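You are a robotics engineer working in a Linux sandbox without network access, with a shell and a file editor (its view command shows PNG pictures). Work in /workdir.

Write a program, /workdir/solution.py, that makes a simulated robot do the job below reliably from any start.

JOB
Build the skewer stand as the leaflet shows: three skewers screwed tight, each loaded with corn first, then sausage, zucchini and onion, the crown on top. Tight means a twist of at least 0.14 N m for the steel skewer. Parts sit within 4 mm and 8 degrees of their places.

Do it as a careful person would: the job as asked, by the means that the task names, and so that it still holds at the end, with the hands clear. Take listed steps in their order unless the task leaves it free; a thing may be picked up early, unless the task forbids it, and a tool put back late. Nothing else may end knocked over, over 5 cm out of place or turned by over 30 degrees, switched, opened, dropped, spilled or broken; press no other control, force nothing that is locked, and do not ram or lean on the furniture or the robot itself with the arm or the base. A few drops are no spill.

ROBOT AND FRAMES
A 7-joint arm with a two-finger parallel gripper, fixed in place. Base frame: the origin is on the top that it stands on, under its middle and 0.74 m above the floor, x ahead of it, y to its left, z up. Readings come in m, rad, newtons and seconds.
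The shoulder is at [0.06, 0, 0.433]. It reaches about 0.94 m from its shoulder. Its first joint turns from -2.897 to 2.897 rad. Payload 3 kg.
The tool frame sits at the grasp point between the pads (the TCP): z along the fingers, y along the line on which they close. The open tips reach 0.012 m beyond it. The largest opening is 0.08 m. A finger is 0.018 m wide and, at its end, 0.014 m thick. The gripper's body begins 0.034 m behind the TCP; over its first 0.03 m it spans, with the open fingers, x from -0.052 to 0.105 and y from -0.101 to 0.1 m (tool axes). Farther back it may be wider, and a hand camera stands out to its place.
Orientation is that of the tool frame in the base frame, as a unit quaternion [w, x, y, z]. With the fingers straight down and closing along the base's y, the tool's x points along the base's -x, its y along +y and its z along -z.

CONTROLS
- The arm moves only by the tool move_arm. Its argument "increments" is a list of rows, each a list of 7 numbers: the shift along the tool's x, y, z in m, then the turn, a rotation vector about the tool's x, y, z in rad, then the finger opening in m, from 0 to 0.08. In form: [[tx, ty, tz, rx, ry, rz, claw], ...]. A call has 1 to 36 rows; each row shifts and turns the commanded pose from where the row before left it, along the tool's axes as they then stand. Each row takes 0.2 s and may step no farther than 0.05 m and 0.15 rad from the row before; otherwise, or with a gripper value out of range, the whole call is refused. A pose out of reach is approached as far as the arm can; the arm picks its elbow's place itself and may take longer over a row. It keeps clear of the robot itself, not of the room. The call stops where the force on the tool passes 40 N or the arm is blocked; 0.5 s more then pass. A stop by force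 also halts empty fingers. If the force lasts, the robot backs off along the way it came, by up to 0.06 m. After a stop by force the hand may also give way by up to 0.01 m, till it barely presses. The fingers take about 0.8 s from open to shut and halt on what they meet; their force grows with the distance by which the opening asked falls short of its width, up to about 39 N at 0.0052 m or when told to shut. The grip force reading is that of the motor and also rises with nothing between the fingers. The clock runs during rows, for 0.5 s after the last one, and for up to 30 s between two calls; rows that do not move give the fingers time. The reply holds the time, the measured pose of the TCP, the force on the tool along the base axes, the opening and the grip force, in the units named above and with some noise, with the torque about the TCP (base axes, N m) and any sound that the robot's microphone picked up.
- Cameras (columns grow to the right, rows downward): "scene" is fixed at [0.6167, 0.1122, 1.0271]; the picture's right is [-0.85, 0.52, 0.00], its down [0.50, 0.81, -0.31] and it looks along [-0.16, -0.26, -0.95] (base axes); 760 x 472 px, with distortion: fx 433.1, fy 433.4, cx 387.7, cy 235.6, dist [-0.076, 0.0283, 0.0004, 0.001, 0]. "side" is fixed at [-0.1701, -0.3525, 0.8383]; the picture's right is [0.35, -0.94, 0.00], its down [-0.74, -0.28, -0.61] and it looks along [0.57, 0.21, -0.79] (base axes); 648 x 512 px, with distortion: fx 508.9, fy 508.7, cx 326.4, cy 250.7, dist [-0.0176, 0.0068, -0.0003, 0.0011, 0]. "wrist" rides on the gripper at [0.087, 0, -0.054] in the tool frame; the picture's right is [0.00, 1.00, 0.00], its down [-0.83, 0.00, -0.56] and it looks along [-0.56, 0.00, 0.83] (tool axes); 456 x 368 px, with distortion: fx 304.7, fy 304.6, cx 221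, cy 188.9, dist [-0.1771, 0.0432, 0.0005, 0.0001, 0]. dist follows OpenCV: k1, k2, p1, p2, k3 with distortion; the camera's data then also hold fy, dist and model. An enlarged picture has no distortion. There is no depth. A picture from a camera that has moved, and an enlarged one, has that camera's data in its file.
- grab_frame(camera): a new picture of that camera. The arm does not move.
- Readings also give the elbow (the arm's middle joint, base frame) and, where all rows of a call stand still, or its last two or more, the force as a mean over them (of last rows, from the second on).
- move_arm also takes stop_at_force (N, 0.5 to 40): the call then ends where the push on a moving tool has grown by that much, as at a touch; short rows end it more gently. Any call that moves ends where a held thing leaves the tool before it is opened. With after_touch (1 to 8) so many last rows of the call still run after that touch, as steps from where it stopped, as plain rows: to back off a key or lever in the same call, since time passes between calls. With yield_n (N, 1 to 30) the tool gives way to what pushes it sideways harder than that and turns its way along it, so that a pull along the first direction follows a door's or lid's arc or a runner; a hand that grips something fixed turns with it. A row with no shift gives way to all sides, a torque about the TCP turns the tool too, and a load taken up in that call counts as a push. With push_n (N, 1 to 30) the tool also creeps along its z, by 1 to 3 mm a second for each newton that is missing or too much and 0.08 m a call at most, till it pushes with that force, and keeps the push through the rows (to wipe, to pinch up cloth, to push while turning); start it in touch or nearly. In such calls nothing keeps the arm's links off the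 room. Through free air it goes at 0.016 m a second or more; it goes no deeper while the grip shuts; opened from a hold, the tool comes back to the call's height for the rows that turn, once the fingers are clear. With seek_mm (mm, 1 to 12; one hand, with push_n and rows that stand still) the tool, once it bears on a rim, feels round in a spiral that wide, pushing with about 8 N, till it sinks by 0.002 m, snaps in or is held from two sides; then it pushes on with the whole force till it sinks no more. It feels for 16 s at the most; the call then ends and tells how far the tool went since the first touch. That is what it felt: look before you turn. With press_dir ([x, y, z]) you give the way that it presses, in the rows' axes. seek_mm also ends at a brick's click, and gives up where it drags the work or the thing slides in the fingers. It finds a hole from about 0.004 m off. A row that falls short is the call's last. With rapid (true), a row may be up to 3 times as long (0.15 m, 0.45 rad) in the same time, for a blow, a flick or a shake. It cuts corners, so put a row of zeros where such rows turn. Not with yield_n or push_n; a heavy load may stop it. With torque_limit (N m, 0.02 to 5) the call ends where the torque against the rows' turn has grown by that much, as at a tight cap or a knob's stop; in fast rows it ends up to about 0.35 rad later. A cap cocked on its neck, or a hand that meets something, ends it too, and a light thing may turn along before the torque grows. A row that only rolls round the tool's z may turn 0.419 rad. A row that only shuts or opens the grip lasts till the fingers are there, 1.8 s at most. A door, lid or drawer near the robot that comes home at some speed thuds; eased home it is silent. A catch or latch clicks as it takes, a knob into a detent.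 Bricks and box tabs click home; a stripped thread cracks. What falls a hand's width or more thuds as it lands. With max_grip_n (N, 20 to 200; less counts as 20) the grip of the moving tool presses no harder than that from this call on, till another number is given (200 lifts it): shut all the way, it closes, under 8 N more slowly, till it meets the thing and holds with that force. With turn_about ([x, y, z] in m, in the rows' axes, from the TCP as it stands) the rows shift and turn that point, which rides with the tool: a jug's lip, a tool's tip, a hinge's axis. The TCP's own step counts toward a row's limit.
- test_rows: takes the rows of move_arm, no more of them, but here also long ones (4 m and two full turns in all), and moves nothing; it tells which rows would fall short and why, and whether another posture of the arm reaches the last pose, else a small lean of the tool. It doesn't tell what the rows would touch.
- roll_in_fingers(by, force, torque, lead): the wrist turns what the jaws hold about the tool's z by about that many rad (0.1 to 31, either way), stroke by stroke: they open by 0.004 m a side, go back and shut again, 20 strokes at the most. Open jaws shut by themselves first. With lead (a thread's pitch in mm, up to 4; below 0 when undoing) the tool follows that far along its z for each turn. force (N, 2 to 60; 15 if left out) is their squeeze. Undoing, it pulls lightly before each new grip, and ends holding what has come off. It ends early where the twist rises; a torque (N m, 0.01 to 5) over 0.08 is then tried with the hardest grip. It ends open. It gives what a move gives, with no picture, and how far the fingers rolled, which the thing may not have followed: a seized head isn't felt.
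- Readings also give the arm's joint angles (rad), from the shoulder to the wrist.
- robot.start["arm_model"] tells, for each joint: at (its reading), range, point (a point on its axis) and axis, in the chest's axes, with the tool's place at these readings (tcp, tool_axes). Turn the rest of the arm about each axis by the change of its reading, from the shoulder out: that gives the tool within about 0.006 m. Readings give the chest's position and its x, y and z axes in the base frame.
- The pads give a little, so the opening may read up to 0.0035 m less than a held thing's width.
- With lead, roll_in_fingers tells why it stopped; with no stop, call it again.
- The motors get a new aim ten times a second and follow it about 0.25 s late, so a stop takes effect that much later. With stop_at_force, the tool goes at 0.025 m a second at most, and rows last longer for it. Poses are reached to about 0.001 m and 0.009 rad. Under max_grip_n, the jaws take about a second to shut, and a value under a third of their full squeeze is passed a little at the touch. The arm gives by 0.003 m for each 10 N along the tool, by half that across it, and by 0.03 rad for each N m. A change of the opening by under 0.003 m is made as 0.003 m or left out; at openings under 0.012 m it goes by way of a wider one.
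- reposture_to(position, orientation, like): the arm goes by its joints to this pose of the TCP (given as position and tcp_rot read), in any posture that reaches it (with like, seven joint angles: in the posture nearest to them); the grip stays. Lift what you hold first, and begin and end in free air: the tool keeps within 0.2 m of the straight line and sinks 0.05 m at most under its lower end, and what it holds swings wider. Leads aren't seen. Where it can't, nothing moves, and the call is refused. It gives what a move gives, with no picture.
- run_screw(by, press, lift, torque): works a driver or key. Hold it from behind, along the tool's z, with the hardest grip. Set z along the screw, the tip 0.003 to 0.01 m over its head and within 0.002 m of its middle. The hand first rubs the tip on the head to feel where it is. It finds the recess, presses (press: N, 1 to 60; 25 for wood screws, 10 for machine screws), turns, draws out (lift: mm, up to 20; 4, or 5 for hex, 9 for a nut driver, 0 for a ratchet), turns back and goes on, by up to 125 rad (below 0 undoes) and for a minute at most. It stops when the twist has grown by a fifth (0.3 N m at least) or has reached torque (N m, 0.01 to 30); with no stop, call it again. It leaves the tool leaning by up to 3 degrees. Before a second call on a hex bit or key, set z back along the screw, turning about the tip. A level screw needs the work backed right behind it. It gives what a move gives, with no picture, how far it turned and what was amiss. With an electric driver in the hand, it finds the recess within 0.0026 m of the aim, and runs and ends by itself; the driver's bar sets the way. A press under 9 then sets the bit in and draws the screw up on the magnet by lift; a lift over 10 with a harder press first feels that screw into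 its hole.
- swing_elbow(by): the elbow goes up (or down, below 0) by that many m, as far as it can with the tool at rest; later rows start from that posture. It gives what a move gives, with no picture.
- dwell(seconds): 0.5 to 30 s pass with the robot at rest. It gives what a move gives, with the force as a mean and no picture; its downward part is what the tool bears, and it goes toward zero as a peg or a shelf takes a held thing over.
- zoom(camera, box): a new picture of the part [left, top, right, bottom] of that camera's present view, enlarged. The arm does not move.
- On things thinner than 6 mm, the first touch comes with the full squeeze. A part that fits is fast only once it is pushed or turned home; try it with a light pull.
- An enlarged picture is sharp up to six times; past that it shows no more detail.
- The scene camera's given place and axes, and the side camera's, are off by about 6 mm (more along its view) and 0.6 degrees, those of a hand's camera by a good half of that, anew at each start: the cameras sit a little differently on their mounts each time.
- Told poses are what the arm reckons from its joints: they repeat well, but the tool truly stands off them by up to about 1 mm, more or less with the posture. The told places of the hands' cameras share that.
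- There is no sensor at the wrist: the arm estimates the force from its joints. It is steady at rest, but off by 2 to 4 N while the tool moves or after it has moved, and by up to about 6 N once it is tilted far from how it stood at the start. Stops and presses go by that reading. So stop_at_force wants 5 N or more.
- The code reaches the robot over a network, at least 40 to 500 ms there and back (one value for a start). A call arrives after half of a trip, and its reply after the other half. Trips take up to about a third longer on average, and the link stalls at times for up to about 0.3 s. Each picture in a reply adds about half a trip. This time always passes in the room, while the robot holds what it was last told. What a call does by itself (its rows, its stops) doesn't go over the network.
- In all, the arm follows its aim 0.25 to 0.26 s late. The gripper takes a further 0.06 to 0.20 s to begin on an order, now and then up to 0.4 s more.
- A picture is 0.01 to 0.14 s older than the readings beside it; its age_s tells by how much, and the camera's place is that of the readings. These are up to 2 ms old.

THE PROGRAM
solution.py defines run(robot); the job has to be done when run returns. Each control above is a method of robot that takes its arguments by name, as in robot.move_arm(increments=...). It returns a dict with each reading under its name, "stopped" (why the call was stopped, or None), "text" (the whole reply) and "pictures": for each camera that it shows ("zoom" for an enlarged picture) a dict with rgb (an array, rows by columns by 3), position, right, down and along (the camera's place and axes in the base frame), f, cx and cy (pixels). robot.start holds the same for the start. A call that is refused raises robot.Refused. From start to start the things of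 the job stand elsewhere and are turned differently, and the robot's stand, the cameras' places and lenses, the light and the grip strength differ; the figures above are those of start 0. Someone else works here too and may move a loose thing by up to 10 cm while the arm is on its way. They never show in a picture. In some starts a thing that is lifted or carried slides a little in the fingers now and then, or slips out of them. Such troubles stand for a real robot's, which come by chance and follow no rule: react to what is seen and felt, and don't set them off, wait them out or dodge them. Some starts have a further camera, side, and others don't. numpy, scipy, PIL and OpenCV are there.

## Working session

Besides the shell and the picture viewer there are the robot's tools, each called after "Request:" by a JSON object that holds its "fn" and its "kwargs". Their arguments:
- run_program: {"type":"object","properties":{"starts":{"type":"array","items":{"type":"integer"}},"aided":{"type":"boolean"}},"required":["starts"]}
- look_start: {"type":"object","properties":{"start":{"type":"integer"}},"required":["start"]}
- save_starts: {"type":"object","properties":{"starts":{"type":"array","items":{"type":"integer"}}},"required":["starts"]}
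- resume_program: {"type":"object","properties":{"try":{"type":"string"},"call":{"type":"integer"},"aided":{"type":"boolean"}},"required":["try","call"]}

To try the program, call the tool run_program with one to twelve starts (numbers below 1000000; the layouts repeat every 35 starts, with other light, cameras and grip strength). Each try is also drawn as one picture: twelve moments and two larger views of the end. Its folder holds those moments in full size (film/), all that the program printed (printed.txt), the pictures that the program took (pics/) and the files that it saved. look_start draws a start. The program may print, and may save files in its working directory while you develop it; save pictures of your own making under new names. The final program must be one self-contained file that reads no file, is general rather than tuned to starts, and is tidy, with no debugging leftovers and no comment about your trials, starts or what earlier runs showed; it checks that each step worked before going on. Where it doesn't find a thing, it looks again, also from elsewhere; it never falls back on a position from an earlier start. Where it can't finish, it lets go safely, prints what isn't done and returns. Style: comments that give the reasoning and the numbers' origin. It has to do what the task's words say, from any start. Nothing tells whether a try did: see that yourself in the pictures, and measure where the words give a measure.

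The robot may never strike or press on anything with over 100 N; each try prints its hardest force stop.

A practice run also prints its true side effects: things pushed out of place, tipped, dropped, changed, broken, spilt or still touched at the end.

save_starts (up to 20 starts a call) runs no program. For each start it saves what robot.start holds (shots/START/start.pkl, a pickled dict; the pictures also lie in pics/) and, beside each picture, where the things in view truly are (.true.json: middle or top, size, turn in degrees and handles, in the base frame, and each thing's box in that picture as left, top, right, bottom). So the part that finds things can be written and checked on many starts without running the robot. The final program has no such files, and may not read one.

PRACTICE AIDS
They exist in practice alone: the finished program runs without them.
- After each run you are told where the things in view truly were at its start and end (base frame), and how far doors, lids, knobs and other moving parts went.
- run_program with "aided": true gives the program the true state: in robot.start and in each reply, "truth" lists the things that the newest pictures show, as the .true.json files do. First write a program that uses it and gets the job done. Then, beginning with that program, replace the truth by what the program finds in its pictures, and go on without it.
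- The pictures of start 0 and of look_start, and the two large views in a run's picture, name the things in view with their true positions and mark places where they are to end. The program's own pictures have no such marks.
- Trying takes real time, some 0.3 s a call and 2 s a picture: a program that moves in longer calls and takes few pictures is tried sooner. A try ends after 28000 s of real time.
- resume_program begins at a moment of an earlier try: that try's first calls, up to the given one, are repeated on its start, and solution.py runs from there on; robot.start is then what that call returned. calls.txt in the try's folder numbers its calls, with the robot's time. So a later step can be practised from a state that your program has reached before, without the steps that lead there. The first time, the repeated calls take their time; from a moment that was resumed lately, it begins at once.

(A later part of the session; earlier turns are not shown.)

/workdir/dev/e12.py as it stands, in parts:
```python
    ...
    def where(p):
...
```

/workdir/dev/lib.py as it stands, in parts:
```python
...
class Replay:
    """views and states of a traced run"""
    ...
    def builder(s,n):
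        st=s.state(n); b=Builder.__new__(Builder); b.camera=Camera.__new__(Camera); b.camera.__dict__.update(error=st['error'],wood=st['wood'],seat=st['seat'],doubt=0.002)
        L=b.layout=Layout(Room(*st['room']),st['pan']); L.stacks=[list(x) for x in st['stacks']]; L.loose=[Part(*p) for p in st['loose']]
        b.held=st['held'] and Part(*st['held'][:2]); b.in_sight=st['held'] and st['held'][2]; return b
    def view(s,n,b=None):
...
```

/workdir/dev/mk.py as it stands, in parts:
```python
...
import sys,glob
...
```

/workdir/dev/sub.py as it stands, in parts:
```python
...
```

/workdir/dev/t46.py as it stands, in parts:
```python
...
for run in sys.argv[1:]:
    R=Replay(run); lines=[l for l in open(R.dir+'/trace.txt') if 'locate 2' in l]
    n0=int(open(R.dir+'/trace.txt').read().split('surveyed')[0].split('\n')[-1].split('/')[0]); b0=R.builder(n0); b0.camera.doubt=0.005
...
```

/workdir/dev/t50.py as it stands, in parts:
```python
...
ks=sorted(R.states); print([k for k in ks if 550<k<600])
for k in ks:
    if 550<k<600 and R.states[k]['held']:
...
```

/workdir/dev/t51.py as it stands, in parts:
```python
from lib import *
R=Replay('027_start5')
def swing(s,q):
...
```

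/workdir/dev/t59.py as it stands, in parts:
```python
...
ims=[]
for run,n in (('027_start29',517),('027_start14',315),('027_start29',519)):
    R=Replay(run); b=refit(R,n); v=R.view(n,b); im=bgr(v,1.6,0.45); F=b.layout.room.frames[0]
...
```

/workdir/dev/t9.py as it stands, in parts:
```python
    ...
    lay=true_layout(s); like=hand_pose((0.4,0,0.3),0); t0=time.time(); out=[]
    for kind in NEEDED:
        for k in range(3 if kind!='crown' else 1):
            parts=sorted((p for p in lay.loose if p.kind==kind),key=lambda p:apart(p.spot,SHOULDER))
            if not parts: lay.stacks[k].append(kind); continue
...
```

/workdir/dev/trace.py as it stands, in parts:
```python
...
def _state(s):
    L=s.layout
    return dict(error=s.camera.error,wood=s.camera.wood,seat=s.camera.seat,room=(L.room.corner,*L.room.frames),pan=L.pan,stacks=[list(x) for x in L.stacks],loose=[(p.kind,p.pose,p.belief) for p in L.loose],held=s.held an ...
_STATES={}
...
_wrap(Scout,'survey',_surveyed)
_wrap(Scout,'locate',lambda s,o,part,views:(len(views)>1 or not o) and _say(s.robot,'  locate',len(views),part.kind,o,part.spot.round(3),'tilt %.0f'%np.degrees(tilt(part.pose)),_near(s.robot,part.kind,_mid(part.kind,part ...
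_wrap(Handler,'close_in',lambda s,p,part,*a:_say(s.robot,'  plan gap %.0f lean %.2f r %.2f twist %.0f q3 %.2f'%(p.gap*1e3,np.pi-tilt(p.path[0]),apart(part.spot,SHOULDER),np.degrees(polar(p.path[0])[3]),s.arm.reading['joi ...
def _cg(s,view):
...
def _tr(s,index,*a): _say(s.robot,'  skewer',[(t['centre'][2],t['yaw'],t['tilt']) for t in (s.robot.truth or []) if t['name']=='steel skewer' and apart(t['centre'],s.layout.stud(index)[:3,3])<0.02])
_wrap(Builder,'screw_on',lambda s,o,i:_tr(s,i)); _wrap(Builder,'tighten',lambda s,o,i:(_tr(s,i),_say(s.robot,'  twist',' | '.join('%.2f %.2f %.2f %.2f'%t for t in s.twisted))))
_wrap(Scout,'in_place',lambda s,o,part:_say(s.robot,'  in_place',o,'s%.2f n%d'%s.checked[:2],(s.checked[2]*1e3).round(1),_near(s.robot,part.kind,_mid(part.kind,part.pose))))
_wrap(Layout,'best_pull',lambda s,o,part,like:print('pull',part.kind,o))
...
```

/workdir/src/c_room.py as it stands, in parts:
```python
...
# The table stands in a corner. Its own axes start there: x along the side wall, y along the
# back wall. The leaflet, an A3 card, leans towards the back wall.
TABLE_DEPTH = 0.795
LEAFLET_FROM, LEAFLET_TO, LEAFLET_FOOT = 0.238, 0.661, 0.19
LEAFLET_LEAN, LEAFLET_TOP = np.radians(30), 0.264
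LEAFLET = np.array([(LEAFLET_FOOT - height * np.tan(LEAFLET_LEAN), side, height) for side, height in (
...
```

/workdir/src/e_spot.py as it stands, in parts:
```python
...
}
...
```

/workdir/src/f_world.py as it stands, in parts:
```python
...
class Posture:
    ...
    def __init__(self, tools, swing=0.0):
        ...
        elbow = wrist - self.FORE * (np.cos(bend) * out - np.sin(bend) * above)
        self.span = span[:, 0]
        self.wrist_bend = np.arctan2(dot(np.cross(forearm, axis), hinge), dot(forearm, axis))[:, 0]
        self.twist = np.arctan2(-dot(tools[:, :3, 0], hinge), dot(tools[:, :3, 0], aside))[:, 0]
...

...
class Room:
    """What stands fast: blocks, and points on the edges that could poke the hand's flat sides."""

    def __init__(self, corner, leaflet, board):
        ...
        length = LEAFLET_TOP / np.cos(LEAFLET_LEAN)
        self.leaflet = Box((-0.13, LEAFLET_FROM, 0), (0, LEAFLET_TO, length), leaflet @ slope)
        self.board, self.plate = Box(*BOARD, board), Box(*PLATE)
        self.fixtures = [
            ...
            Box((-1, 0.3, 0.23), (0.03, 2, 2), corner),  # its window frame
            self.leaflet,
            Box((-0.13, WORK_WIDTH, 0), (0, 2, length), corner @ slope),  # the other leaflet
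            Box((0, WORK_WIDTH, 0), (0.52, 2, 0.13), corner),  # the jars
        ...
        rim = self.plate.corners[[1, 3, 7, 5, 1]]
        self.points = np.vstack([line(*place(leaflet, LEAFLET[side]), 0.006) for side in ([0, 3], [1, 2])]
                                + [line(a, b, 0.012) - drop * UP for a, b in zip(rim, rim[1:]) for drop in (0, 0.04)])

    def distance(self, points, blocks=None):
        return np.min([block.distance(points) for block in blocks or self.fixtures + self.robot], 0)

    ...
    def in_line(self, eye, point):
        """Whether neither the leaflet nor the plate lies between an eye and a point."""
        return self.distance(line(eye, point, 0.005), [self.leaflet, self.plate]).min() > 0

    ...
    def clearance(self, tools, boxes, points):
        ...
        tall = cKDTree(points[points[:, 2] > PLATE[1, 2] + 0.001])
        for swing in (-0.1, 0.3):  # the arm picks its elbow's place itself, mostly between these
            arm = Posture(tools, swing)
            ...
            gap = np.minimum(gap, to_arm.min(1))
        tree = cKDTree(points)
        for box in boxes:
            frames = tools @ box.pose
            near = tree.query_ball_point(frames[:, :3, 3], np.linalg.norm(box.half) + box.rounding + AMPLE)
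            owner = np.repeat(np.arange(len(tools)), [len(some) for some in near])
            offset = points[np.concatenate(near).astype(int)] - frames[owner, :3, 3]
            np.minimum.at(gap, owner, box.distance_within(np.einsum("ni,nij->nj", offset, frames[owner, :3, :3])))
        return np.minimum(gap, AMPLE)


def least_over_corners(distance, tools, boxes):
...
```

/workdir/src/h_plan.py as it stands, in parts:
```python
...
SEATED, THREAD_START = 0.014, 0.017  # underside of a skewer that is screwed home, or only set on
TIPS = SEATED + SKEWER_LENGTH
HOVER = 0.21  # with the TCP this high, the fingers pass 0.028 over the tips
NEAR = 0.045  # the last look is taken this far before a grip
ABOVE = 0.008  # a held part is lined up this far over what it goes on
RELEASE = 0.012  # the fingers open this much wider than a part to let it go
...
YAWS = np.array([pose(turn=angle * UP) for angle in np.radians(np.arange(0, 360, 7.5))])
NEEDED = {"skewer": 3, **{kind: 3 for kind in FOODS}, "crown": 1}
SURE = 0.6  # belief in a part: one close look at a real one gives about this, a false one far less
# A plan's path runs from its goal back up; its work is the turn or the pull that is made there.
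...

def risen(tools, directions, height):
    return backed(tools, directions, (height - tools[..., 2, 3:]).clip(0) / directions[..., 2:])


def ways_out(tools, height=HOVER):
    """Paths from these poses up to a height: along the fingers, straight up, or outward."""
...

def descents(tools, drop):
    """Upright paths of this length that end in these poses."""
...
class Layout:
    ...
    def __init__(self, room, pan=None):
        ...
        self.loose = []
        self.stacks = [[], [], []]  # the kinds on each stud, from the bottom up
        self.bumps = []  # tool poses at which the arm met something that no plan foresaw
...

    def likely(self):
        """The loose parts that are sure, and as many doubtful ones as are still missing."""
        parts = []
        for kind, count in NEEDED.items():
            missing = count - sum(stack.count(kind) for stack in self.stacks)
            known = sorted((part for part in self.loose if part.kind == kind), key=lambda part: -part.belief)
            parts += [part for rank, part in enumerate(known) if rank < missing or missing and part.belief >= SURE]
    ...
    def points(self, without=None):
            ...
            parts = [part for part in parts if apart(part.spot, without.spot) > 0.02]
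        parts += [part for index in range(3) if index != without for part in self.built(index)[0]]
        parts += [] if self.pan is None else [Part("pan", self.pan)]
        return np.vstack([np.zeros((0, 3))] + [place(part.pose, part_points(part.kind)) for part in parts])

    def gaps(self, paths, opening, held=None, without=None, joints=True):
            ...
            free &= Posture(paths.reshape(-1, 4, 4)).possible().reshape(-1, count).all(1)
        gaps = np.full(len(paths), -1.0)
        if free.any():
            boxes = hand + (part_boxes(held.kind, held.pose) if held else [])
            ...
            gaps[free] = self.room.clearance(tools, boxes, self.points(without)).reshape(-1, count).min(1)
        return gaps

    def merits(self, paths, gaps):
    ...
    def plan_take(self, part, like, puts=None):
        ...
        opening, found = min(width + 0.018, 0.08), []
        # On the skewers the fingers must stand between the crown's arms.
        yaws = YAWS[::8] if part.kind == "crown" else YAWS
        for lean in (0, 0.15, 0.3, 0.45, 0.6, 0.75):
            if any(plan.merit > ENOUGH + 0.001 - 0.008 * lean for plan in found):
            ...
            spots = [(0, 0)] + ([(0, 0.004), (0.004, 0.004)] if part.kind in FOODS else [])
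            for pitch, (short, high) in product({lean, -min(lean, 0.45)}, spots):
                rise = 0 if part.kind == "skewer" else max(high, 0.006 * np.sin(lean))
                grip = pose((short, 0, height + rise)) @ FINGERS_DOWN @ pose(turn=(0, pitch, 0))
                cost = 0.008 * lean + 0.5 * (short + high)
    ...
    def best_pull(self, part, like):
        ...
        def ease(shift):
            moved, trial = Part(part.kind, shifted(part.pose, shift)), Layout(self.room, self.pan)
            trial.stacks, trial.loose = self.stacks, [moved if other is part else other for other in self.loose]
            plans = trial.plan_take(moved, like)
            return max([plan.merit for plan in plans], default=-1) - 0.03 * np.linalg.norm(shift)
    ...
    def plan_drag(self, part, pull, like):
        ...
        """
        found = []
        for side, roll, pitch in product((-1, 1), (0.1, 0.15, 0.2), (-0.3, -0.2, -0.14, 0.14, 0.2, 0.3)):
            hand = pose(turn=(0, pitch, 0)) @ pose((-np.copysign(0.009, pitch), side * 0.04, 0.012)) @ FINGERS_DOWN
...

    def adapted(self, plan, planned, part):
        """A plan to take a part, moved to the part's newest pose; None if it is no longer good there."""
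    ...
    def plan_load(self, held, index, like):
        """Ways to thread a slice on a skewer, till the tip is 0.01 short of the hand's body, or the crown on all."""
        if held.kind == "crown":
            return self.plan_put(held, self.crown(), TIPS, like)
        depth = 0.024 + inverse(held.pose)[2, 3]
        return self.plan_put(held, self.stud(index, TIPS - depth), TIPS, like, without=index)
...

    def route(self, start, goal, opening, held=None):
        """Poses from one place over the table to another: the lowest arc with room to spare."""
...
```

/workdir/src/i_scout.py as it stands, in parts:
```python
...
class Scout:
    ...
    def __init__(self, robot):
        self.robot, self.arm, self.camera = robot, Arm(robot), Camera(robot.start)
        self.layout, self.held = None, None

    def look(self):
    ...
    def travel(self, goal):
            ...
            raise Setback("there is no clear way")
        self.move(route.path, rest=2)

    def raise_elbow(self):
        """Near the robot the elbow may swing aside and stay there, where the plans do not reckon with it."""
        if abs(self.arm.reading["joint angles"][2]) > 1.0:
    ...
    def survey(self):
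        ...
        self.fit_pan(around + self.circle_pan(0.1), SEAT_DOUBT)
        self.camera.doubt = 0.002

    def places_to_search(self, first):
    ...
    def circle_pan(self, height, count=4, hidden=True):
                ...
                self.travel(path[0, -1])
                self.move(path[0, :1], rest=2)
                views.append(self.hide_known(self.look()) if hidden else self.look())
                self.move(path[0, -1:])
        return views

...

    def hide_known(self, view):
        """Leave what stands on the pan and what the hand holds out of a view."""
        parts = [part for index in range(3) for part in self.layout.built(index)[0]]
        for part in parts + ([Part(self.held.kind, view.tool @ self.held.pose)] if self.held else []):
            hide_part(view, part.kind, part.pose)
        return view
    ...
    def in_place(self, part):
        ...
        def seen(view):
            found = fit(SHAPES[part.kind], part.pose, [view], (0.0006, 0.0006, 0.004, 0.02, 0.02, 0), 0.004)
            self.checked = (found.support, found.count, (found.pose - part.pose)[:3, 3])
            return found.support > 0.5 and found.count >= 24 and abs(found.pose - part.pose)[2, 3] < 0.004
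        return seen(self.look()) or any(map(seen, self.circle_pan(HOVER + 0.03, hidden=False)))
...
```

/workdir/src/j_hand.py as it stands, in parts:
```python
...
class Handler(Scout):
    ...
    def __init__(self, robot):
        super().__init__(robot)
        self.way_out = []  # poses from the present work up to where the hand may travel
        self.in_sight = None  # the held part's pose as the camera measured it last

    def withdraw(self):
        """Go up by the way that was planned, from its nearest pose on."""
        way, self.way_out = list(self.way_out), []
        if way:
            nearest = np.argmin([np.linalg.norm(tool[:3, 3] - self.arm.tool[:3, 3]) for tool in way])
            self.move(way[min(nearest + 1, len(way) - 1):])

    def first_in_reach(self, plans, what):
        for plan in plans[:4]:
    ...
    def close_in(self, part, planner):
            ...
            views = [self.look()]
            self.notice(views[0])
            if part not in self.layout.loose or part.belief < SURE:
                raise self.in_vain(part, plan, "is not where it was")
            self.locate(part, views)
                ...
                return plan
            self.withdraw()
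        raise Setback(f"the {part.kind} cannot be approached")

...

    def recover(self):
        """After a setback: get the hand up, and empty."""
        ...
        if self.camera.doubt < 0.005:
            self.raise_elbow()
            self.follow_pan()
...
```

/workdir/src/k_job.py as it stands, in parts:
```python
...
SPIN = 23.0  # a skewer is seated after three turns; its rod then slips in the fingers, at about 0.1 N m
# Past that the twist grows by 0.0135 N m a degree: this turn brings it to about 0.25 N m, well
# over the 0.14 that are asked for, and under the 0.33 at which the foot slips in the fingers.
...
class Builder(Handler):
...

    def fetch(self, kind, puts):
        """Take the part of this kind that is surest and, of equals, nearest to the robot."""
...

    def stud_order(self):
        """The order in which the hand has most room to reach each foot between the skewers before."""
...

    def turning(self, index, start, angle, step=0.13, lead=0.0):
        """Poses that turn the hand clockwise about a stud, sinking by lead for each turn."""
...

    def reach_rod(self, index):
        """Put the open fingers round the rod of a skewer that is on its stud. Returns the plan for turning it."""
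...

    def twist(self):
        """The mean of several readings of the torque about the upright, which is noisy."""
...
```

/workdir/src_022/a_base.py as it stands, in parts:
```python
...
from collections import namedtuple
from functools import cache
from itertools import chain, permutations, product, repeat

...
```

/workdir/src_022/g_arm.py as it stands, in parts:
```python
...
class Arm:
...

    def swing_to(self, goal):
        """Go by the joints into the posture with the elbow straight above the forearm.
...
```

View /workdir/pics/v.png

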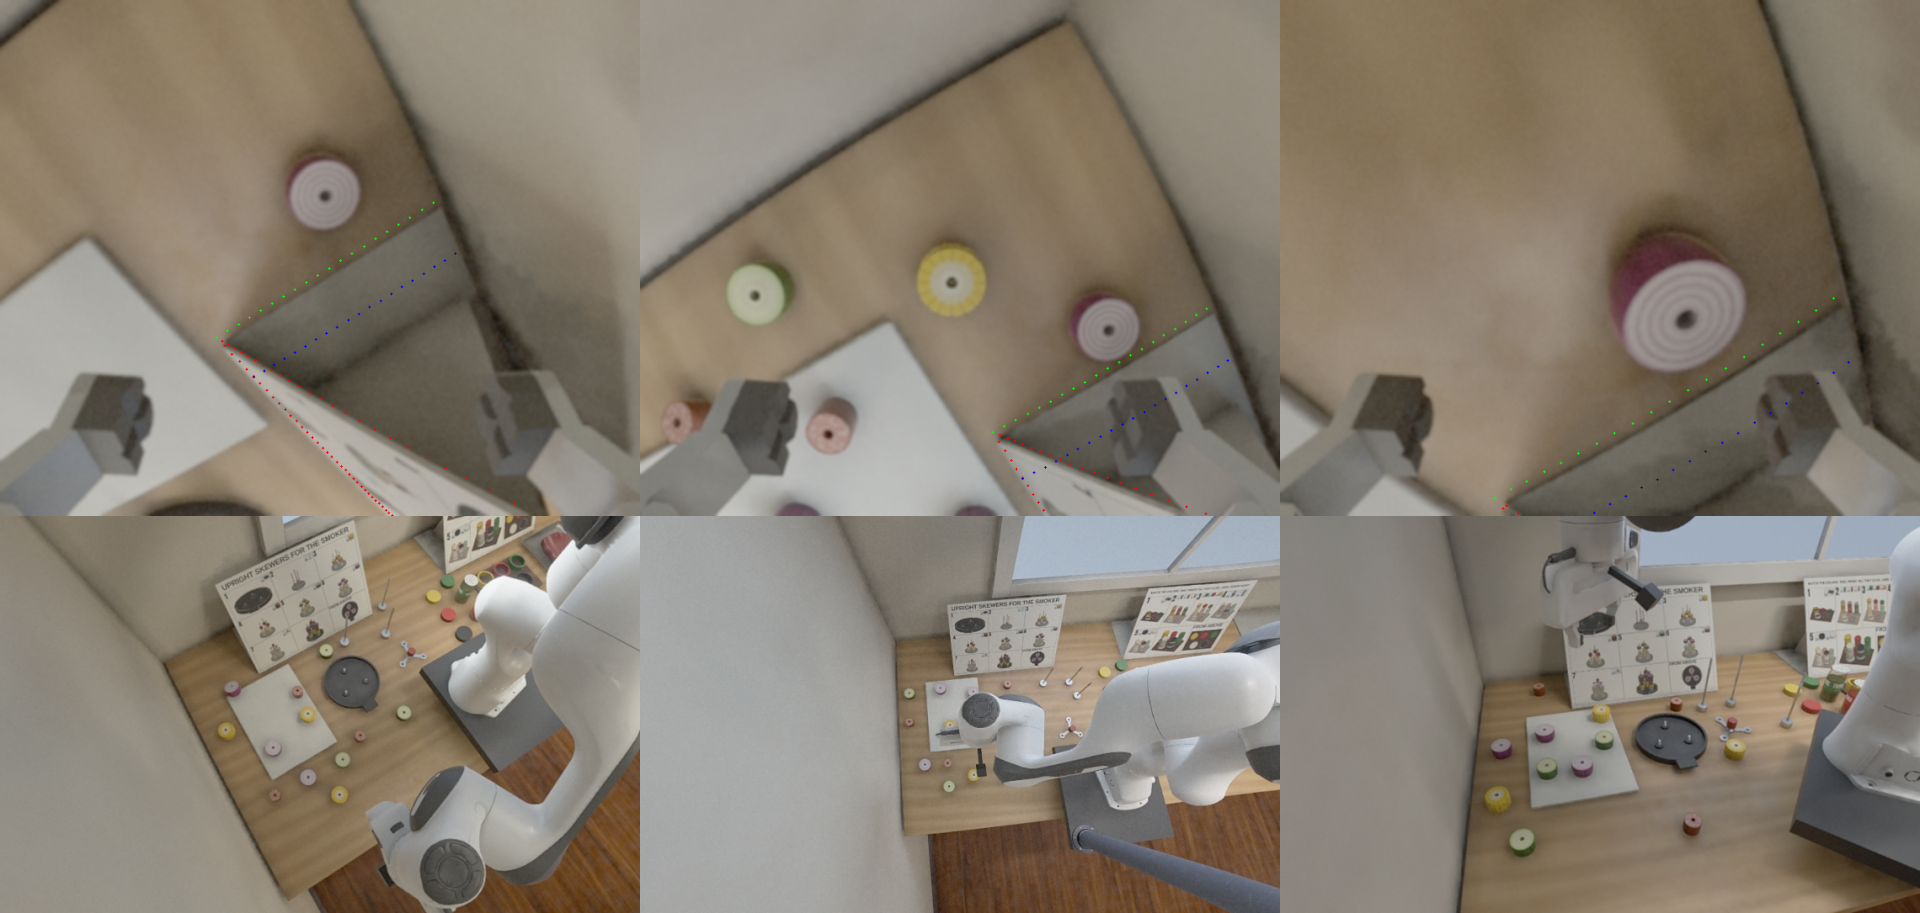

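```bash
cd /workdir/dev && rm -rf ../src_027 && cp -r ../src ../src_027 && python3 - <<'E'
from sub import sub
sub('src/c_room.py',"""# back wall. The leaflet, an A3 card, leans towards the back wall.""","""# back wall. The leaflet, an A3 card, leans towards the back wall on a narrower prop.""",
"LEAFLET_LEAN, LEAFLET_TOP = np.radians(30), 0.264","LEAFLET_LEAN, LEAFLET_TOP, OVERHANG = np.radians(30), 0.264, 0.06")
sub('src/f_world.py',
"""        self.leaflet = Box((-0.13, LEAFLET_FROM, 0), (0, LEAFLET_TO, length), leaflet @ slope)
""","""        self.card = Box((-0.006, LEAFLET_FROM, 0), (0, LEAFLET_TO, length), leaflet @ slope)
        self.prop = Box((-0.13, LEAFLET_FROM + OVERHANG, 0), (0, LEAFLET_TO - OVERHANG, length), leaflet @ slope)
""","""            self.leaflet,
""","""            self.card, self.prop,
""",
("        self.points = np.vstack([line(*place(leaflet","    def distance(self, points, blocks"),
"""        inward = line([0], [OVERHANG], 0.008)[:, 0]
        ends = product((0, -0.006), [*LEAFLET_FROM + inward, *LEAFLET_TO - inward], line([0], [length], 0.008)[:, 0])
        self.points = np.vstack([place(leaflet @ slope, list(ends))]
                                + [line(a, b, 0.012) - drop * UP for a, b in zip(rim, rim[1:]) for drop in (0, 0.04)])

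""",
"[self.leaflet, self.plate]","[self.card, self.prop, self.plate]",
"and points on the edges that could poke","and points on the thin things that could poke",
"        self.span = span[:, 0]\n","        self.wrist, self.span = wrist, span[:, 0]\n",
"for swing in (-0.1, 0.3):  # the arm picks its elbow's place itself, mostly between these","for swing in (-0.15, 0.3):  # on the way down the elbow drifts, mostly to the left")
sub('src/g_arm.py',"""    def swing_to(self, goal):""",'''    def lift_elbow(self):
        """The arm picks its elbow's place itself, but the plans reckon with an elbow that is up."""
        out = unit(Posture(self.tool[None]).wrist[0] - SHOULDER)
        left, elbow = unit(np.cross(UP, out)), self.reading["elbow"] - SHOULDER
        if abs(np.arctan2(elbow @ left, elbow @ np.cross(out, left))) > 0.2:
            self.reading = self.robot.swing_elbow(by=0.1)

    def swing_to(self, goal):''')
sub('src/i_scout.py',"""        self.move(route.path, rest=2)
""","""        self.move(route.path, rest=2)
        self.arm.lift_elbow()
""")
sub('src/h_plan.py',
('def ways_out(','def descents'),'''def ways_out(tools, aside=None):
    """Paths from these poses up to HOVER: along the fingers, straight up, outward, or aside."""
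    along, up = -tools[:, :3, 2], np.broadcast_to(UP, (len(tools), 3))
    outward = unit(UP + unit((tools[:, :3, 3] - SHOULDER) * [1, 1, 0]))
    ways = [(along, along), (along, up), (up, up), (along, outward)]
    if aside is not None:
        ways.append((unit(aside + 0.5 * up), unit(aside + 3 * up)))
    paths = []
    for first, then in ways:
        near = backed(tools, first, NEAR)
        top = backed(near, then, (HOVER - near[:, 2, 3:]).clip(0) / then[:, 2:])
        stops = [tools + (near - tools) * share for share in (0, 0.5, 1)]
        paths.append(np.stack(stops + [near + (top - near) * share for share in (0.25, 0.5, 0.75, 1)], 1))
    return np.concatenate(paths)


''',
('def risen(','def ways_out'),'',
"""        # On the skewers the fingers must stand between the crown's arms.
        yaws = YAWS[::8] if part.kind == "crown" else YAWS
""","""        # On the skewers the fingers must stand between the crown's arms: the camera is over one, or opposite.
        turns, yaws = (YAWS[:9:8], THIRDS) if part.kind == "crown" else (YAWS[:1], YAWS)
""",
"""            for pitch, (short, high) in product({lean, -min(lean, 0.45)}, spots):""","""            for turn, pitch, (short, high) in product(turns, {lean, -min(lean, 0.45)}, spots):""",
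"grip = pose((short, 0, height + rise)) @","grip = turn @ pose((short, 0, height + rise)) @",
('        found = []\n        for side, roll, pitch in product((-1, 1), (0.1','    def adapted'),
'''        found, yaws = [], np.concatenate([YAWS @ pose(turn=k * TURN / len(YAWS) / 3 * UP) for k in range(3)])
        for side, roll, pitch in product((-1, 1), (0.1, 0.2), (-0.3, -0.2, -0.14, 0.14, 0.2, 0.3)):
            hand = pose(turn=(0, pitch, 0)) @ pose((-np.copysign(0.009, pitch), side * 0.04, 0.012)) @ FINGERS_DOWN
            strokes = np.stack([
                shifted(part.pose, share * pull) @ yaws
                @ pose((top_of(part.kind) - 0.001) * UP, (-side * np.interp(share, (0, 1 / 3), (roll, 0.1)), 0, 0)) @ hand
                for share in np.linspace(0, 1, 7)], 1)
            strokes = strokes[side * strokes[:, -1, :3, 1] @ unit(pull) > 0.5]
            after = np.concatenate([strokes, descents(strokes[:, -1], 0.1)], 1)
            gaps = self.gaps(after.reshape(-1, 1, 4, 4), 0.08, without=part).reshape(len(after), -1).min(1)
            for k in [k for k in np.argsort(-gaps)[:12] if gaps[k] > LEAST]:
                cost = 0.008 * (roll + abs(abs(pitch) - 0.2)) + max(ENOUGH - gaps[k], 0)
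                found += [plan._replace(work=inverse(strokes[k, 0]) @ strokes[k]) for plan in self.ranked(
                    ways_out(strokes[k, :1], unit(pull)), 0.08, cost, like, without=part)]
        return best_first(found)

''',
"""            return self.plan_put(held, self.crown(), TIPS, like)
""","""            return (self.plan_put(held, self.crown(), TIPS, like)
                    or self.plan_put(held, shifted(self.crown(), 0.015 * UP), TIPS, like))
""",
'''        """Ways to thread a slice on a skewer, till the tip is 0.01 short of the hand's body, or the crown on all."""''',
'''        """Ways to thread a slice on a skewer, till the tip is 0.01 short of the hand's body.

        The crown is brought right down, unless the hand has to lean too far for that.
        """''')
E
OMP_NUM_THREADS=1 python3 t56.py; sed -i 's/for k in ks:/for k in (559,585):/' t50.py; OMP_NUM_THREADS=1 python3 t50.py | cut -c1-150
```

```text
[0.0815 0.196  0.    ]
[]
[-0.0867  0.024   0.    ] 129.33142137527466
  gap 6.9 merit -6.4 [188.5968  11.5351  11.3051]
  gap 7.4 merit -6.5 [193.2483  11.4963   7.9139]
  gap 6.3 merit -6.8 [191.0967  11.5351  11.3051]
  gap 6.4 merit -9.1 [186.1026  11.5351  11.3051]
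[0.0815 0.1995 0.    ]
[]
[-0.0867  0.0242  0.    ] 115.9206395149231
  gap 6.7 merit -7.8 [190.8882  11.4963   7.9139]
  gap 3.5 merit -12.3 [188.7397  11.5351  11.3051]
  gap 3.9 merit -13.3 [193.3917  11.4963   7.9139]
  gap 2.9 merit -13.4 [191.2399  11.5351  11.3051]
[551, 554, 556, 559, 563, 567, 568, 574, 580, 582, 585, 589, 593, 594]
559 crown [-0.0002  0.      0.0252] [0.0007 0.0012 1.045 ] [('crown', array([ 0.37, -0.27,  0.  ]), 1.0), ('skewer', array([0.26, 0.17, 0.  ]), np.flo
 span [0.2076 0.2082 0.2084] twist [ -13.3302  107.0305 -133.4806] bend [0.0382 0.0416 0.0427] gaps [-1. -1. -1.] [0.0076 0.0072 0.0076]
[]
585 crown [-0.0116  0.      0.0243] [-0.2352 -0.4063  1.0312] [('skewer', array([0.26, 0.17, 0.  ]), np.float64(0.2)), ('onion', array([0.62, 0.12, 0.
 span [0.2978 0.2171 0.1965] twist [  -5.8028   25.3355 -140.644 ] bend [ 0.6878 -0.387  -0.5559] gaps [ 0.0007 -1.     -1.    ] [0.0007 0.0003 0.0007
[(np.float64(0.0092), np.float64(0.0101))]
  route 0.0040000000000000036
```

```bash
cd /workdir/dev && python3 - <<'E'
from sub import sub
sub('src/f_world.py',
("        inward = line([0], [OVERHANG]","    def distance(self, points, blocks"),
"""        inward = line([0], [OVERHANG], 0.01)[:, 0]
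        ends = product([-0.002], [*LEAFLET_FROM + inward, *LEAFLET_TO - inward], line([0], [length], 0.01)[:, 0])
        self.points = np.vstack([place(leaflet @ slope, list(ends))]
                                + [line(a, b, 0.012) - drop * UP for a, b in zip(rim, rim[1:]) for drop in (0, 0.04)])

""",
("        tree = cKDTree(points)\n","        return np.minimum(gap, AMPLE)"),
"""        tree = cKDTree(points)
        for box in boxes:
            # Only points that could narrow a gap that is still open need a closer look.
            frames = tools @ box.pose
            reach = (np.linalg.norm(box.half) + box.rounding + gap.clip(0, AMPLE)) * (gap > 0)
            near = tree.query_ball_point(frames[:, :3, 3], reach, return_sorted=False)
            owner = np.repeat(np.arange(len(tools)), [len(some) for some in near])
            offset = points[np.fromiter(chain(*near), int)] - frames[owner, :3, 3]
            np.minimum.at(gap, owner, box.distance_within(np.einsum("ni,nij->nj", offset, frames[owner, :3, :3])))
""")
sub('src/h_plan.py',
("        gaps = np.full(len(paths), -1.0)\n","        return gaps\n"),
"""        gaps, points = np.where(free, AMPLE, -1.0), self.points(without)
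        boxes = hand + (part_boxes(held.kind, held.pose) if held else [])
        for tools in (paths[:, :1], paths[:, 1:]):  # most paths fail at their goal already
            live = gaps > 0
            if tools[live].size:
                least = self.room.clearance(tools[live].reshape(-1, 4, 4), boxes, points).reshape(live.sum(), -1).min(1)
                gaps[live] = np.minimum(gaps[live], least)
""")
E
OMP_NUM_THREADS=1 python3 -m cProfile -s tottime t56.py | head -32 | cut -c1-130
```

```text
[0.0815 0.196  0.    ]
[]
[-0.0867  0.024   0.    ] 15.220691204071045
  gap 7.6 merit -6.1 [193.2483  11.4963   7.9139]
  gap 6.9 merit -6.2 [188.5968  11.5351  11.3051]
  gap 6.5 merit -6.4 [191.0967  11.5351  11.3051]
  gap 6.4 merit -9.1 [186.1026  11.5351  11.3051]
[0.0815 0.1995 0.    ]
[]
[-0.0867  0.0242  0.    ] 14.234428405761719
  gap 6.7 merit -7.8 [190.8882  11.4963   7.9139]
  gap 3.5 merit -12.1 [188.7397  11.5351  11.3051]
  gap 3.3 merit -12.6 [191.2399  11.5351  11.3051]
  gap 4.1 merit -12.9 [193.3917  11.4963   7.9139]
         20235988 function calls (20221283 primitive calls) in 34.430 seconds

   Ordered by: internal time

   ncalls  tottime  percall  cumtime  percall filename:lineno(function)
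   359632    8.167    0.000    8.167    0.000 {method 'reduce' of 'numpy.ufunc' objects}
     1550    4.019    0.003   17.494    0.011 <string>:777(clearance)
     6224    2.247    0.000   11.139    0.002 <string>:682(__init__)
   136928    1.909    0.000    6.105    0.000 numeric.py:1556(cross)
   898238    1.566    0.000    2.457    0.000 numeric.py:1420(normalize_axis_tuple)
    91972    1.471    0.000    1.484    0.000 <string>:31(place)
   449119    1.068    0.000    4.012    0.000 numeric.py:1482(moveaxis)
    56376    0.979    0.000    8.530    0.000 <string>:614(distance_within)
   193656    0.957    0.000    3.853    0.000 _linalg.py:2623(norm)
   199409    0.707    0.000    0.708    0.000 _methods.py:98(_clip)
      180    0.689    0.004    0.689    0.004 {filter2D}
    94666    0.598    0.000    0.977    0.000 <string>:23(pose)
    44148    0.549    0.000    0.604    0.000 shape_base.py:380(stack)
```

```bash
cd /workdir/dev && python3 - <<'E'
from sub import sub
sub('src/f_world.py','* (gap > 0)','* (gap > -0.01)',"Only points that could narrow a gap that is still open need a closer look.","Only points that could narrow the gap count, and none where the hand is deep in something.")
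E
cat > t60.py <<'E'
from lib import *
import re
res={'true':[],'missing':[],'high':[]}
for run in ('027_start2','027_start5','027_start19','027_start29'):
    R=Replay(run); last=None
    for l in open(R.dir+'/trace.txt'):
        m=re.match(r'(\d+)/\d+ LOAD (\w+) (\w+)',l)
        if m: last=m.group(2),m.group(3)
        m=re.match(r'(\d+)/\d+   in_place',l)
        if m and last[0]!='crown':
            n=int(m.group(1)); b=R.builder(n); v=R.view(n,b); L=b.layout; parts,h=L.built(int(last[1])); p=parts[-1]
            kinds=list(NEEDED); nxt=kinds[kinds.index(p.kind)+1]
            for tag,q in (('true',p),('missing',Part(nxt,L.stud(int(last[1]),h) if nxt!='crown' else L.pan@pose(0.132*UP,np.pi*UP))),('high',Part(p.kind,shifted(p.pose,-0.008*UP)))):
                f=fit(SHAPES[q.kind], q.pose, [v], (0.0006, 0.0006, 0.004, 0.02, 0.02, 0), 0.004)
                res[tag].append((f.support,f.count,(f.pose-q.pose)[2,3]*1e3))
for k,v in res.items():
    v=np.array(v); print(k,len(v),'support',np.percentile(v[:,0],[0,25,50,75,90,100]).round(2),'dz',np.percentile(v[:,2],[0,10,50,90,100]).round(1),'pass',((v[:,0]>0.5)&(abs(v[:,2])<4)).sum())
E
OMP_NUM_THREADS=1 python3 t60.py
```

```text
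true 48 support [0.55 0.72 0.76 0.8  0.84 0.87] dz [-2.3 -1.   0.2  1.4  2. ] pass 48
missing 48 support [0.14 0.24 0.28 0.34 0.41 0.55] dz [-6.3 -3.9 -0.5  4.2  5.6] pass 2
high 48 support [0.33 0.7  0.75 0.79 0.82 0.87] dz [-1.6  4.8  6.9  8.   8.8] pass 1
```

```bash
cd /workdir/dev && python3 - <<'E'
from sub import sub
sub('src/h_plan.py',
"""TIPS = SEATED + SKEWER_LENGTH
""","""TIPS = SEATED + SKEWER_LENGTH
NEEDED = {"skewer": 3, **{kind: 3 for kind in FOODS}, "crown": 1}
LEVELS = dict(zip(NEEDED, np.cumsum([SEATED, FOOT_HEIGHT, *(food.height for food in FOODS.values())])))
""",
"""NEEDED = {"skewer": 3, **{kind: 3 for kind in FOODS}, "crown": 1}
SURE""","SURE",
("        self.stacks = [[], [], []]","    def likely"),
'''        self.order = (0, 1, 2)  # the studs in the order of work, in thirds of a turn from the handle's opposite
        self.stacks = [[], [], []]  # the kinds on each stud, from the bottom up; the crown counts to the last
        self.bumps = []  # tool poses at which the arm met something that no plan foresaw

    def stud(self, index, height=0.0):
        return self.pan @ pose(STUD_CIRCLE * level(np.pi + self.order[index] * TURN / 3) + height * UP)

    def home(self, kind, index):
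        """Where a part belongs on the stand."""
        return self.pan @ pose(LEVELS[kind] * UP, np.pi * UP) if kind == "crown" else self.stud(index, LEVELS[kind])

    def built(self, without=None):
        """The parts on the stand, but for those on the stud of that number."""
        return [Part(kind, self.home(kind, index))
                for index, stack in enumerate(self.stacks) if index != without for kind in stack]

    def missing(self, kind):
        return NEEDED[kind] - sum(stack.count(kind) for stack in self.stacks)

''',
"""        for kind, count in NEEDED.items():
            missing = count - sum(stack.count(kind) for stack in self.stacks)
""","""        for kind in NEEDED:
            missing = self.missing(kind)
""",
"""        parts += [part for index in range(3) if index != without for part in self.built(index)[0]]
        parts += [] if self.pan is None else [Part("pan", self.pan)]
""","""        parts += [] if self.pan is None else [Part("pan", self.pan), *self.built(without)]
""",
"""            moved, trial = Part(part.kind, shifted(part.pose, shift)), Layout(self.room, self.pan)
            trial.stacks, trial.loose = self.stacks, [moved if other is part else other for other in self.loose]
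""","""            moved, trial = Part(part.kind, shifted(part.pose, shift)), copy(self)
            trial.loose = [moved if other is part else other for other in self.loose]
""",
"""            return (self.plan_put(held, self.crown(), TIPS, like)
                    or self.plan_put(held, shifted(self.crown(), 0.015 * UP), TIPS, like))
""","""            home = self.home("crown", index)
            return self.plan_put(held, home, TIPS, like) or self.plan_put(held, shifted(home, 0.015 * UP), TIPS, like)
""",
"    def route(self",'''    def best_order(self):
        """The order of the studs in which the hand has most room to reach each foot between the skewers before."""
        def least_gap(order, index):
            trial = Layout(self.room, self.pan)
            trial.order, trial.stacks = order, [["skewer"]] * index
            return max((plan.gap for plan in trial.plan_tighten(index)), default=-1)
        return max(permutations(range(3)), key=lambda order: min(least_gap(order, index) for index in range(3)))

    def route(self''')
sub('src/a_base.py',"from functools import cache\n","from copy import copy\nfrom functools import cache, partial\n")
sub('src/i_scout.py',
"""        self.layout, self.held = None, None
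""","""        self.layout, self.held, self.surveyed = None, None, False
        self.way_out = []  # poses from the present work up to where the hand may travel
""",
"    def raise_elbow(self):",'''    def withdraw(self):
        """Go up by the way that was planned, from its nearest pose on."""
        way, self.way_out = list(self.way_out), []
        if way:
            nearest = np.argmin([np.linalg.norm(tool[:3, 3] - self.arm.tool[:3, 3]) for tool in way])
            self.move(way[min(nearest + 1, len(way) - 1):])

    def unwind(self):''',
'"""Near the robot the elbow may swing aside and stay there, where the plans do not reckon with it."""',
'"""While the upper arm stands upright, its two turning joints may wind up against each other."""',
"""        self.camera.doubt = 0.002
""","""        self.camera.doubt, self.layout.order, self.surveyed = 0.002, self.layout.best_order(), True
""",
"""                self.move(path[0, :1], rest=2)
""","""                self.way_out = path[0]
                self.move(path[0, :1], rest=2)
""","""                self.move(path[0, -1:])
""","""                self.withdraw()
""",
"""        parts = [part for index in range(3) for part in self.layout.built(index)[0]]
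        for part in parts + ([Part(self.held.kind, view.tool @ self.held.pose)] if self.held else []):
""","""        for part in self.layout.built() + ([Part(self.held.kind, view.tool @ self.held.pose)] if self.held else []):
""",
"            self.checked = (found.support, found.count, (found.pose - part.pose)[:3, 3])\n","",
"return found.support > 0.5 and found.count >= 24","return found.support > 0.6 and found.count >= 24",
"    def hide_known(self",'''    def watch_pan(self, view):
        """The hand must not go down beside a stand that someone has moved."""
        middle = self.layout.pan[:3, 3]
        if any(apart(one.pose[:3, 3], middle) > 0.015 for one in spot(view, "pan", middle, 0.22, least=0.5)[:1]):
            raise Setback("the pan is not where it was")

    def hide_known(self''')
sub('src/j_hand.py',
"        self.way_out = []  # poses from the present work up to where the hand may travel\n","",
("    def withdraw(self)","    def first_in_reach"),"",
"""            self.notice(views[0])
""","""            self.notice(views[0])
            self.watch_pan(views[0])
""",
("    def recover(self)",None),'''    def get_free(self):
        """Open the fingers unless they hold a loose part, and get the hand up."""
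        if self.held and not self.gripping():
            self.let_go()
        elif not self.held and self.arm.reading["grip_force"] > 5:
            self.arm.grip(min(self.arm.reading["opening"] + RELEASE, 0.08))
        self.withdraw()

    def recover(self):
        """After a setback: get the hand up and empty, and find out where things are now."""
        held, below = self.held, self.arm.tool[:3, 3] * [1, 1, 0]
        self.get_free()
        if held and not self.held:
            self.arm.opening = 0.08
            self.search({held.kind: len(self.sure_of(held.kind)) + 1}, [below])
        if self.surveyed:
            self.unwind()
            self.follow_pan()
        if self.held:
            self.set_down()
''')
sub('src/k_job.py',
("# Past that the twist","    def fetch("),'''TIGHT = 0.14  # N m, as the job asks


class Builder(Handler):
    """The leaflet's steps. Each can be begun again after a setback."""

    def steps(self):
        steps = {"find the parts": self.survey}
        for index in range(3):
            steps[f"screw on skewer {index + 1}"] = partial(self.screw_on, index)
            steps[f"tighten skewer {index + 1}"] = partial(self.tighten, index)
        for kind, index in product(FOODS, range(3)):
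            steps[f"put {kind} on skewer {index + 1}"] = partial(self.load, kind, index)
        return {**steps, "put the crown on": partial(self.load, "crown", 2)}

    def persist(self, name, step, recover):
        """Do a step, recovering and trying again after each setback; returns whether it is done."""
        for attempt in range(TRIES):
            try:
                if attempt:
                    recover()
                step()
                return True
            except (Setback, self.robot.Refused) as why:
                print(f"Try {attempt + 1} to {name} failed: {why}")
        return False

''',
"self.raise_elbow()","self.unwind()",
("    def stud_order","    def turning"),"",
("    def twist(self)",None),'''    def wrench(self, index, plan):
        """Grip a skewer's foot, turn it, let go and turn back. Returns the twist that was felt."""
        def torque():
            return self.arm.reading["wrist_torque"][2]

        start = self.arm.tool
        self.arm.grip(0.0, max_grip_n=200)
        if abs(self.arm.reading["opening"] - 2 * FOOT_RADIUS) > 0.004:
            raise Setback("the skewer's foot is not between the fingers")
        before = torque()
        self.move(self.turning(index, start, plan.work, 0.03))
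        loaded = torque()
        self.arm.grip(plan.opening)
        twist = loaded - (before + torque()) / 2
        self.move([start])
        return twist

    def tighten(self, index):
        """The thin rod slips before it is tight, so the last turns are made by the foot.

        There the pads slip at about 0.25 N m, which the thread bears. The torque reading
        wanders by 0.08 N m, so the twist has to be felt in two of four turns.
        """
        self.unwind()
        self.follow_pan()
        plan = self.first_in_reach(self.layout.plan_tighten(index), "grip the skewer's foot")
        self.reach_down(plan)
        twists = [self.wrench(index, plan) for _ in range(4)]
        self.withdraw()
        if sorted(twists)[-2] < TIGHT:
            raise Setback("the skewer does not feel tight")

    def load(self, kind, index):
        layout = self.layout
        self.fetch(kind, lambda held: layout.plan_load(held, index, self.arm.tool))
        if layout.stacks[index][-1] != kind:
            pass
        plan = self.first_in_reach(layout.plan_load(self.held, index, self.arm.tool), f"put the {kind} on")
        self.lower_onto(plan, TIPS - 0.008)
        self.let_go()
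        layout.stacks[index].append(kind)
        self.withdraw()
        self.arm.grip(0.08)

    def stand_clear(self):
        """Leave the hand empty and high over the table."""
        self.get_free()
        if self.held:
            self.set_down()
        if self.layout:
            angle, _, _, twist, _, _ = polar(self.arm.tool)
            self.travel(from_polar([angle, 0.4, 0.4, twist, 0, 0]))


def run(robot):
    builder = Builder(robot)
    left = builder.steps()
    for name, step in list(left.items()):
        if not builder.persist(name, step, builder.recover):
            break
        del left[name]
    builder.persist("take the hand away", builder.stand_clear, builder.get_free)
    print(f"Not done: {', '.join(left)}." if left else "The stand is built.")
''')
E
```

```text
(no output)
```

```bash
cd /workdir/dev && python3 - <<'E'
from sub import sub
sub('src/k_job.py',
("    def load(self","    def stand_clear"),'''    def load(self, kind, index):
        layout, stack = self.layout, self.layout.stacks[index]
        if kind not in stack:
            self.fetch(kind, lambda held: layout.plan_load(held, index, self.arm.tool))
            plan = self.first_in_reach(layout.plan_load(self.held, index, self.arm.tool), f"put the {kind} on")
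            self.lower_onto(plan, TIPS - 0.008)
            self.let_go()
            stack.append(kind)
            self.withdraw()
        self.arm.grip(0.08)
        if not self.in_place(Part(kind, layout.home(kind, index))):
            # It may only be hidden. It has gone astray if there is a loose one too many.
            if self.search({kind: layout.missing(kind) + 1}):
                stack.remove(kind)
                raise Setback(f"the {kind} is not on the stand")
            print(f"The {kind} went on, but could not be seen in its place.")

''',
("    def reach_rod(self","        start = self.arm.tool\n        self.way_out = descents"),'''    def reach_down(self, plans, what):
        """Put the open fingers round a skewer that is on its stud. Returns the plan for turning it."""
        plan = self.first_in_reach(plans, f"grip the skewer's {what}")
        self.arm.opening = plan.opening
        self.travel(plan.path[-1])
        self.way_out = plan.path
        self.move(plan.path[::-1], stop_at_force=TOUCH + 2)
        return plan

    def screw_on(self, index):
        """Spin a skewer down by its rod, stroke by stroke."""
        plan = self.reach_down(self.layout.plan_strokes(index), "rod") if self.layout.stacks[index] else self.set_on(index)
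''',
'''        plan = self.first_in_reach(self.layout.plan_tighten(index), "grip the skewer's foot")
        self.reach_down(plan)
''','''        plan = self.reach_down(self.layout.plan_tighten(index), "foot")
''')
sub('dev/trace.py',
"stacks=[list(x) for x in L.stacks],","order=L.order,stacks=[list(x) for x in L.stacks],",
"_say(s.robot,'  twist',' | '.join('%.2f %.2f %.2f %.2f'%t for t in s.twisted))))","))\n_wrap(Builder,'wrench',lambda s,o,*a:_say(s.robot,'  twist %.2f'%o,_CALLS[-4][8]))",
"_say(s.robot,'  in_place',o,'s%.2f n%d'%s.checked[:2],(s.checked[2]*1e3).round(1),","_say(s.robot,'  in_place',o,'looks',sum(v[0]>s._n0 for v in _VIEWS),",
"_mid(part.kind,part.pose))))\n_wrap(Layout","_mid(part.kind,part.pose))),lambda s,p:setattr(s,'_n0',s.robot.n))\n"+'''def _sw(a):
    out=unit(Posture(a.tool[None]).wrist[0]-SHOULDER); left,e=unit(np.cross(UP,out)),a.reading['elbow']-SHOULDER
    return np.arctan2(e@left,e@np.cross(out,left))
_wrap(Arm,'lift_elbow',lambda a,o:abs(a._s[0])>0.2 and _say(a.robot,'  elbow %.2f -> %.2f q3 %.2f'%(a._s[0],_sw(a),a.reading['joint angles'][2]),((a.tool-a._s[1])[:3,3]*1e3).round(1)),lambda a:setattr(a,'_s',(_sw(a),a.tool)))
_wrap(Layout''')
sub('dev/lib.py',"L.stacks=[list(x) for x in st['stacks']];","L.order=st.get('order',(0,1,2)); L.stacks=[list(x) for x in st['stacks']];")
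E
cat > t61.py <<'E'
from lib import *
import time
O=[]
for run in sorted(glob.glob('/workdir/runs/027_*')):
    R=Replay(run.split('/')[-1]); C=R.calls
    O+=[C[i][8] for i,c in enumerate(C) if c[2]=='dwell' and C[i][8]<0.033]
    seen=bad=n=0; t0=time.time(); sc=[]
    for v in R.views[16::2]:
        b=R.builder(v[0]); V=b.hide_known(R.view(v[0],b)); m=b.layout.pan[:3,3]; f=spot(V,'pan',m,0.22,least=0.3); n+=1
        if f:
            d=apart(f[0].pose[:3,3],m); seen+=f[0].score>0.5
            if d>0.008: print('  ',v[0],'%.3f s%.2f'%(d,f[0].score))
    print(run[-10:],n,seen,'%.2f s each'%((time.time()-t0)/n))
print(np.percentile(O,[0,5,50,95,100]))
E
OMP_NUM_THREADS=1 python3 t61.py
```

```text
27_start11 52 9 0.02 s each
27_start14 45 11 0.02 s each
27_start19 52 12 0.02 s each
027_start2 59 11 0.02 s each
   226 0.008 s0.50
27_start24 53 15 0.02 s each
27_start26 50 12 0.02 s each
27_start29 48 14 0.02 s each
   306 0.009 s0.42
027_start5 59 8 0.02 s each
[0.0273 0.0275 0.0279 0.0282 0.0284]
```

```bash
cd /workdir && python3 dev/mk.py dev/trace.py && python3 -c "import ast;ast.parse(open('solution.py').read())" && cat > dev/names.py <<'E'
# poor man's pyflakes: undefined global names, unused definitions, long lines
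import ast,sys,builtins,symtable,re
src=open(sys.argv[1]).read(); top=symtable.symtable(src,'s','exec'); defined={s.get_name() for s in top.get_symbols() if s.is_assigned() or s.is_imported() or s.is_namespace()}
def walk(t):
    for s in t.get_symbols():
        if s.is_referenced() and (s.is_global() or t is top) and s.get_name() not in defined and not hasattr(builtins,s.get_name()): print('undefined',s.get_name(),t.get_name())
        if t.get_type()=='function' and s.is_local() and not s.is_referenced() and not s.get_name().startswith(('_','.')) and not any(s.get_name() in c.get_identifiers() for c in t.get_children()): print('unused local',s.get_name(),t.get_name())
    for c in t.get_children(): walk(c)
walk(top); tree=ast.parse(src)
names=[n.name for n in ast.walk(tree) if isinstance(n,(ast.FunctionDef,ast.ClassDef))]+list(defined)
for n in set(names):
    if len(re.findall(r'\b'+n+r'\b',src))<2: print('unused',n)
attrs={n.attr for n in ast.walk(tree) if isinstance(n,ast.Attribute) and isinstance(n.ctx,ast.Store)}|set(names)
for n in ast.walk(tree):
    if isinstance(n,ast.Attribute) and isinstance(n.ctx,ast.Load) and ast.unparse(n.value).split('.')[-1] in('self','layout','arm','room','camera') and n.attr not in attrs: print('no attribute',ast.unparse(n),n.lineno)
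loads={n.attr for n in ast.walk(tree) if isinstance(n,ast.Attribute) and isinstance(n.ctx,ast.Load)}
print('never read',[n.attr for n in ast.walk(tree) if isinstance(n,ast.Attribute) and isinstance(n.ctx,ast.Store) and n.attr not in loads])
print('lines',src.count('\n'),'over 110:',sum(len(l)>110 for l in src.split('\n')),'over 100:',sum(len(l)>100 for l in src.split('\n')))
E
cat src/*.py > /tmp/pure.py; python3 dev/names.py /tmp/pure.py
```

```text
unused local side finger
unused local grow finger
unused local inner finger
unused local eye corner_shape
unused local eye leaflet_shape
unused local eye board_shape
unused local across __init__
unused local tab spot_pan
unused local eye skewer_shape
unused local frame part_boxes
unused local middle hide_part
unused local radius hide_part
unused local elbow __init__
unused local points distance
unused local top ways_out
unused local tools descents
unused local without built
unused local missing likely
unused local yaws plan_drag
unused local hand plan_drag
unused local values genexpr
unused local self plan_strokes
unused local index plan_strokes
unused local drop plan_strokes
unused local height route
unused local inner route
unused local outer route
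unused local upright route
unused local room find_pan
unused local kind sure_of
unused local width take
unused local spot_ set_down
unused local start turning
unused local lead turning
unused local stud turning
unused local plan tighten
unused run
no attribute self.FORE 699
no attribute arm.STRETCHED 1073
no attribute self.STRETCHED 712
no attribute self.FORE 694
no attribute self.UPPER 694
no attribute self.FORE 694
never read ['use', 'frames']
lines 1856 over 110: 55 over 100: 139
```

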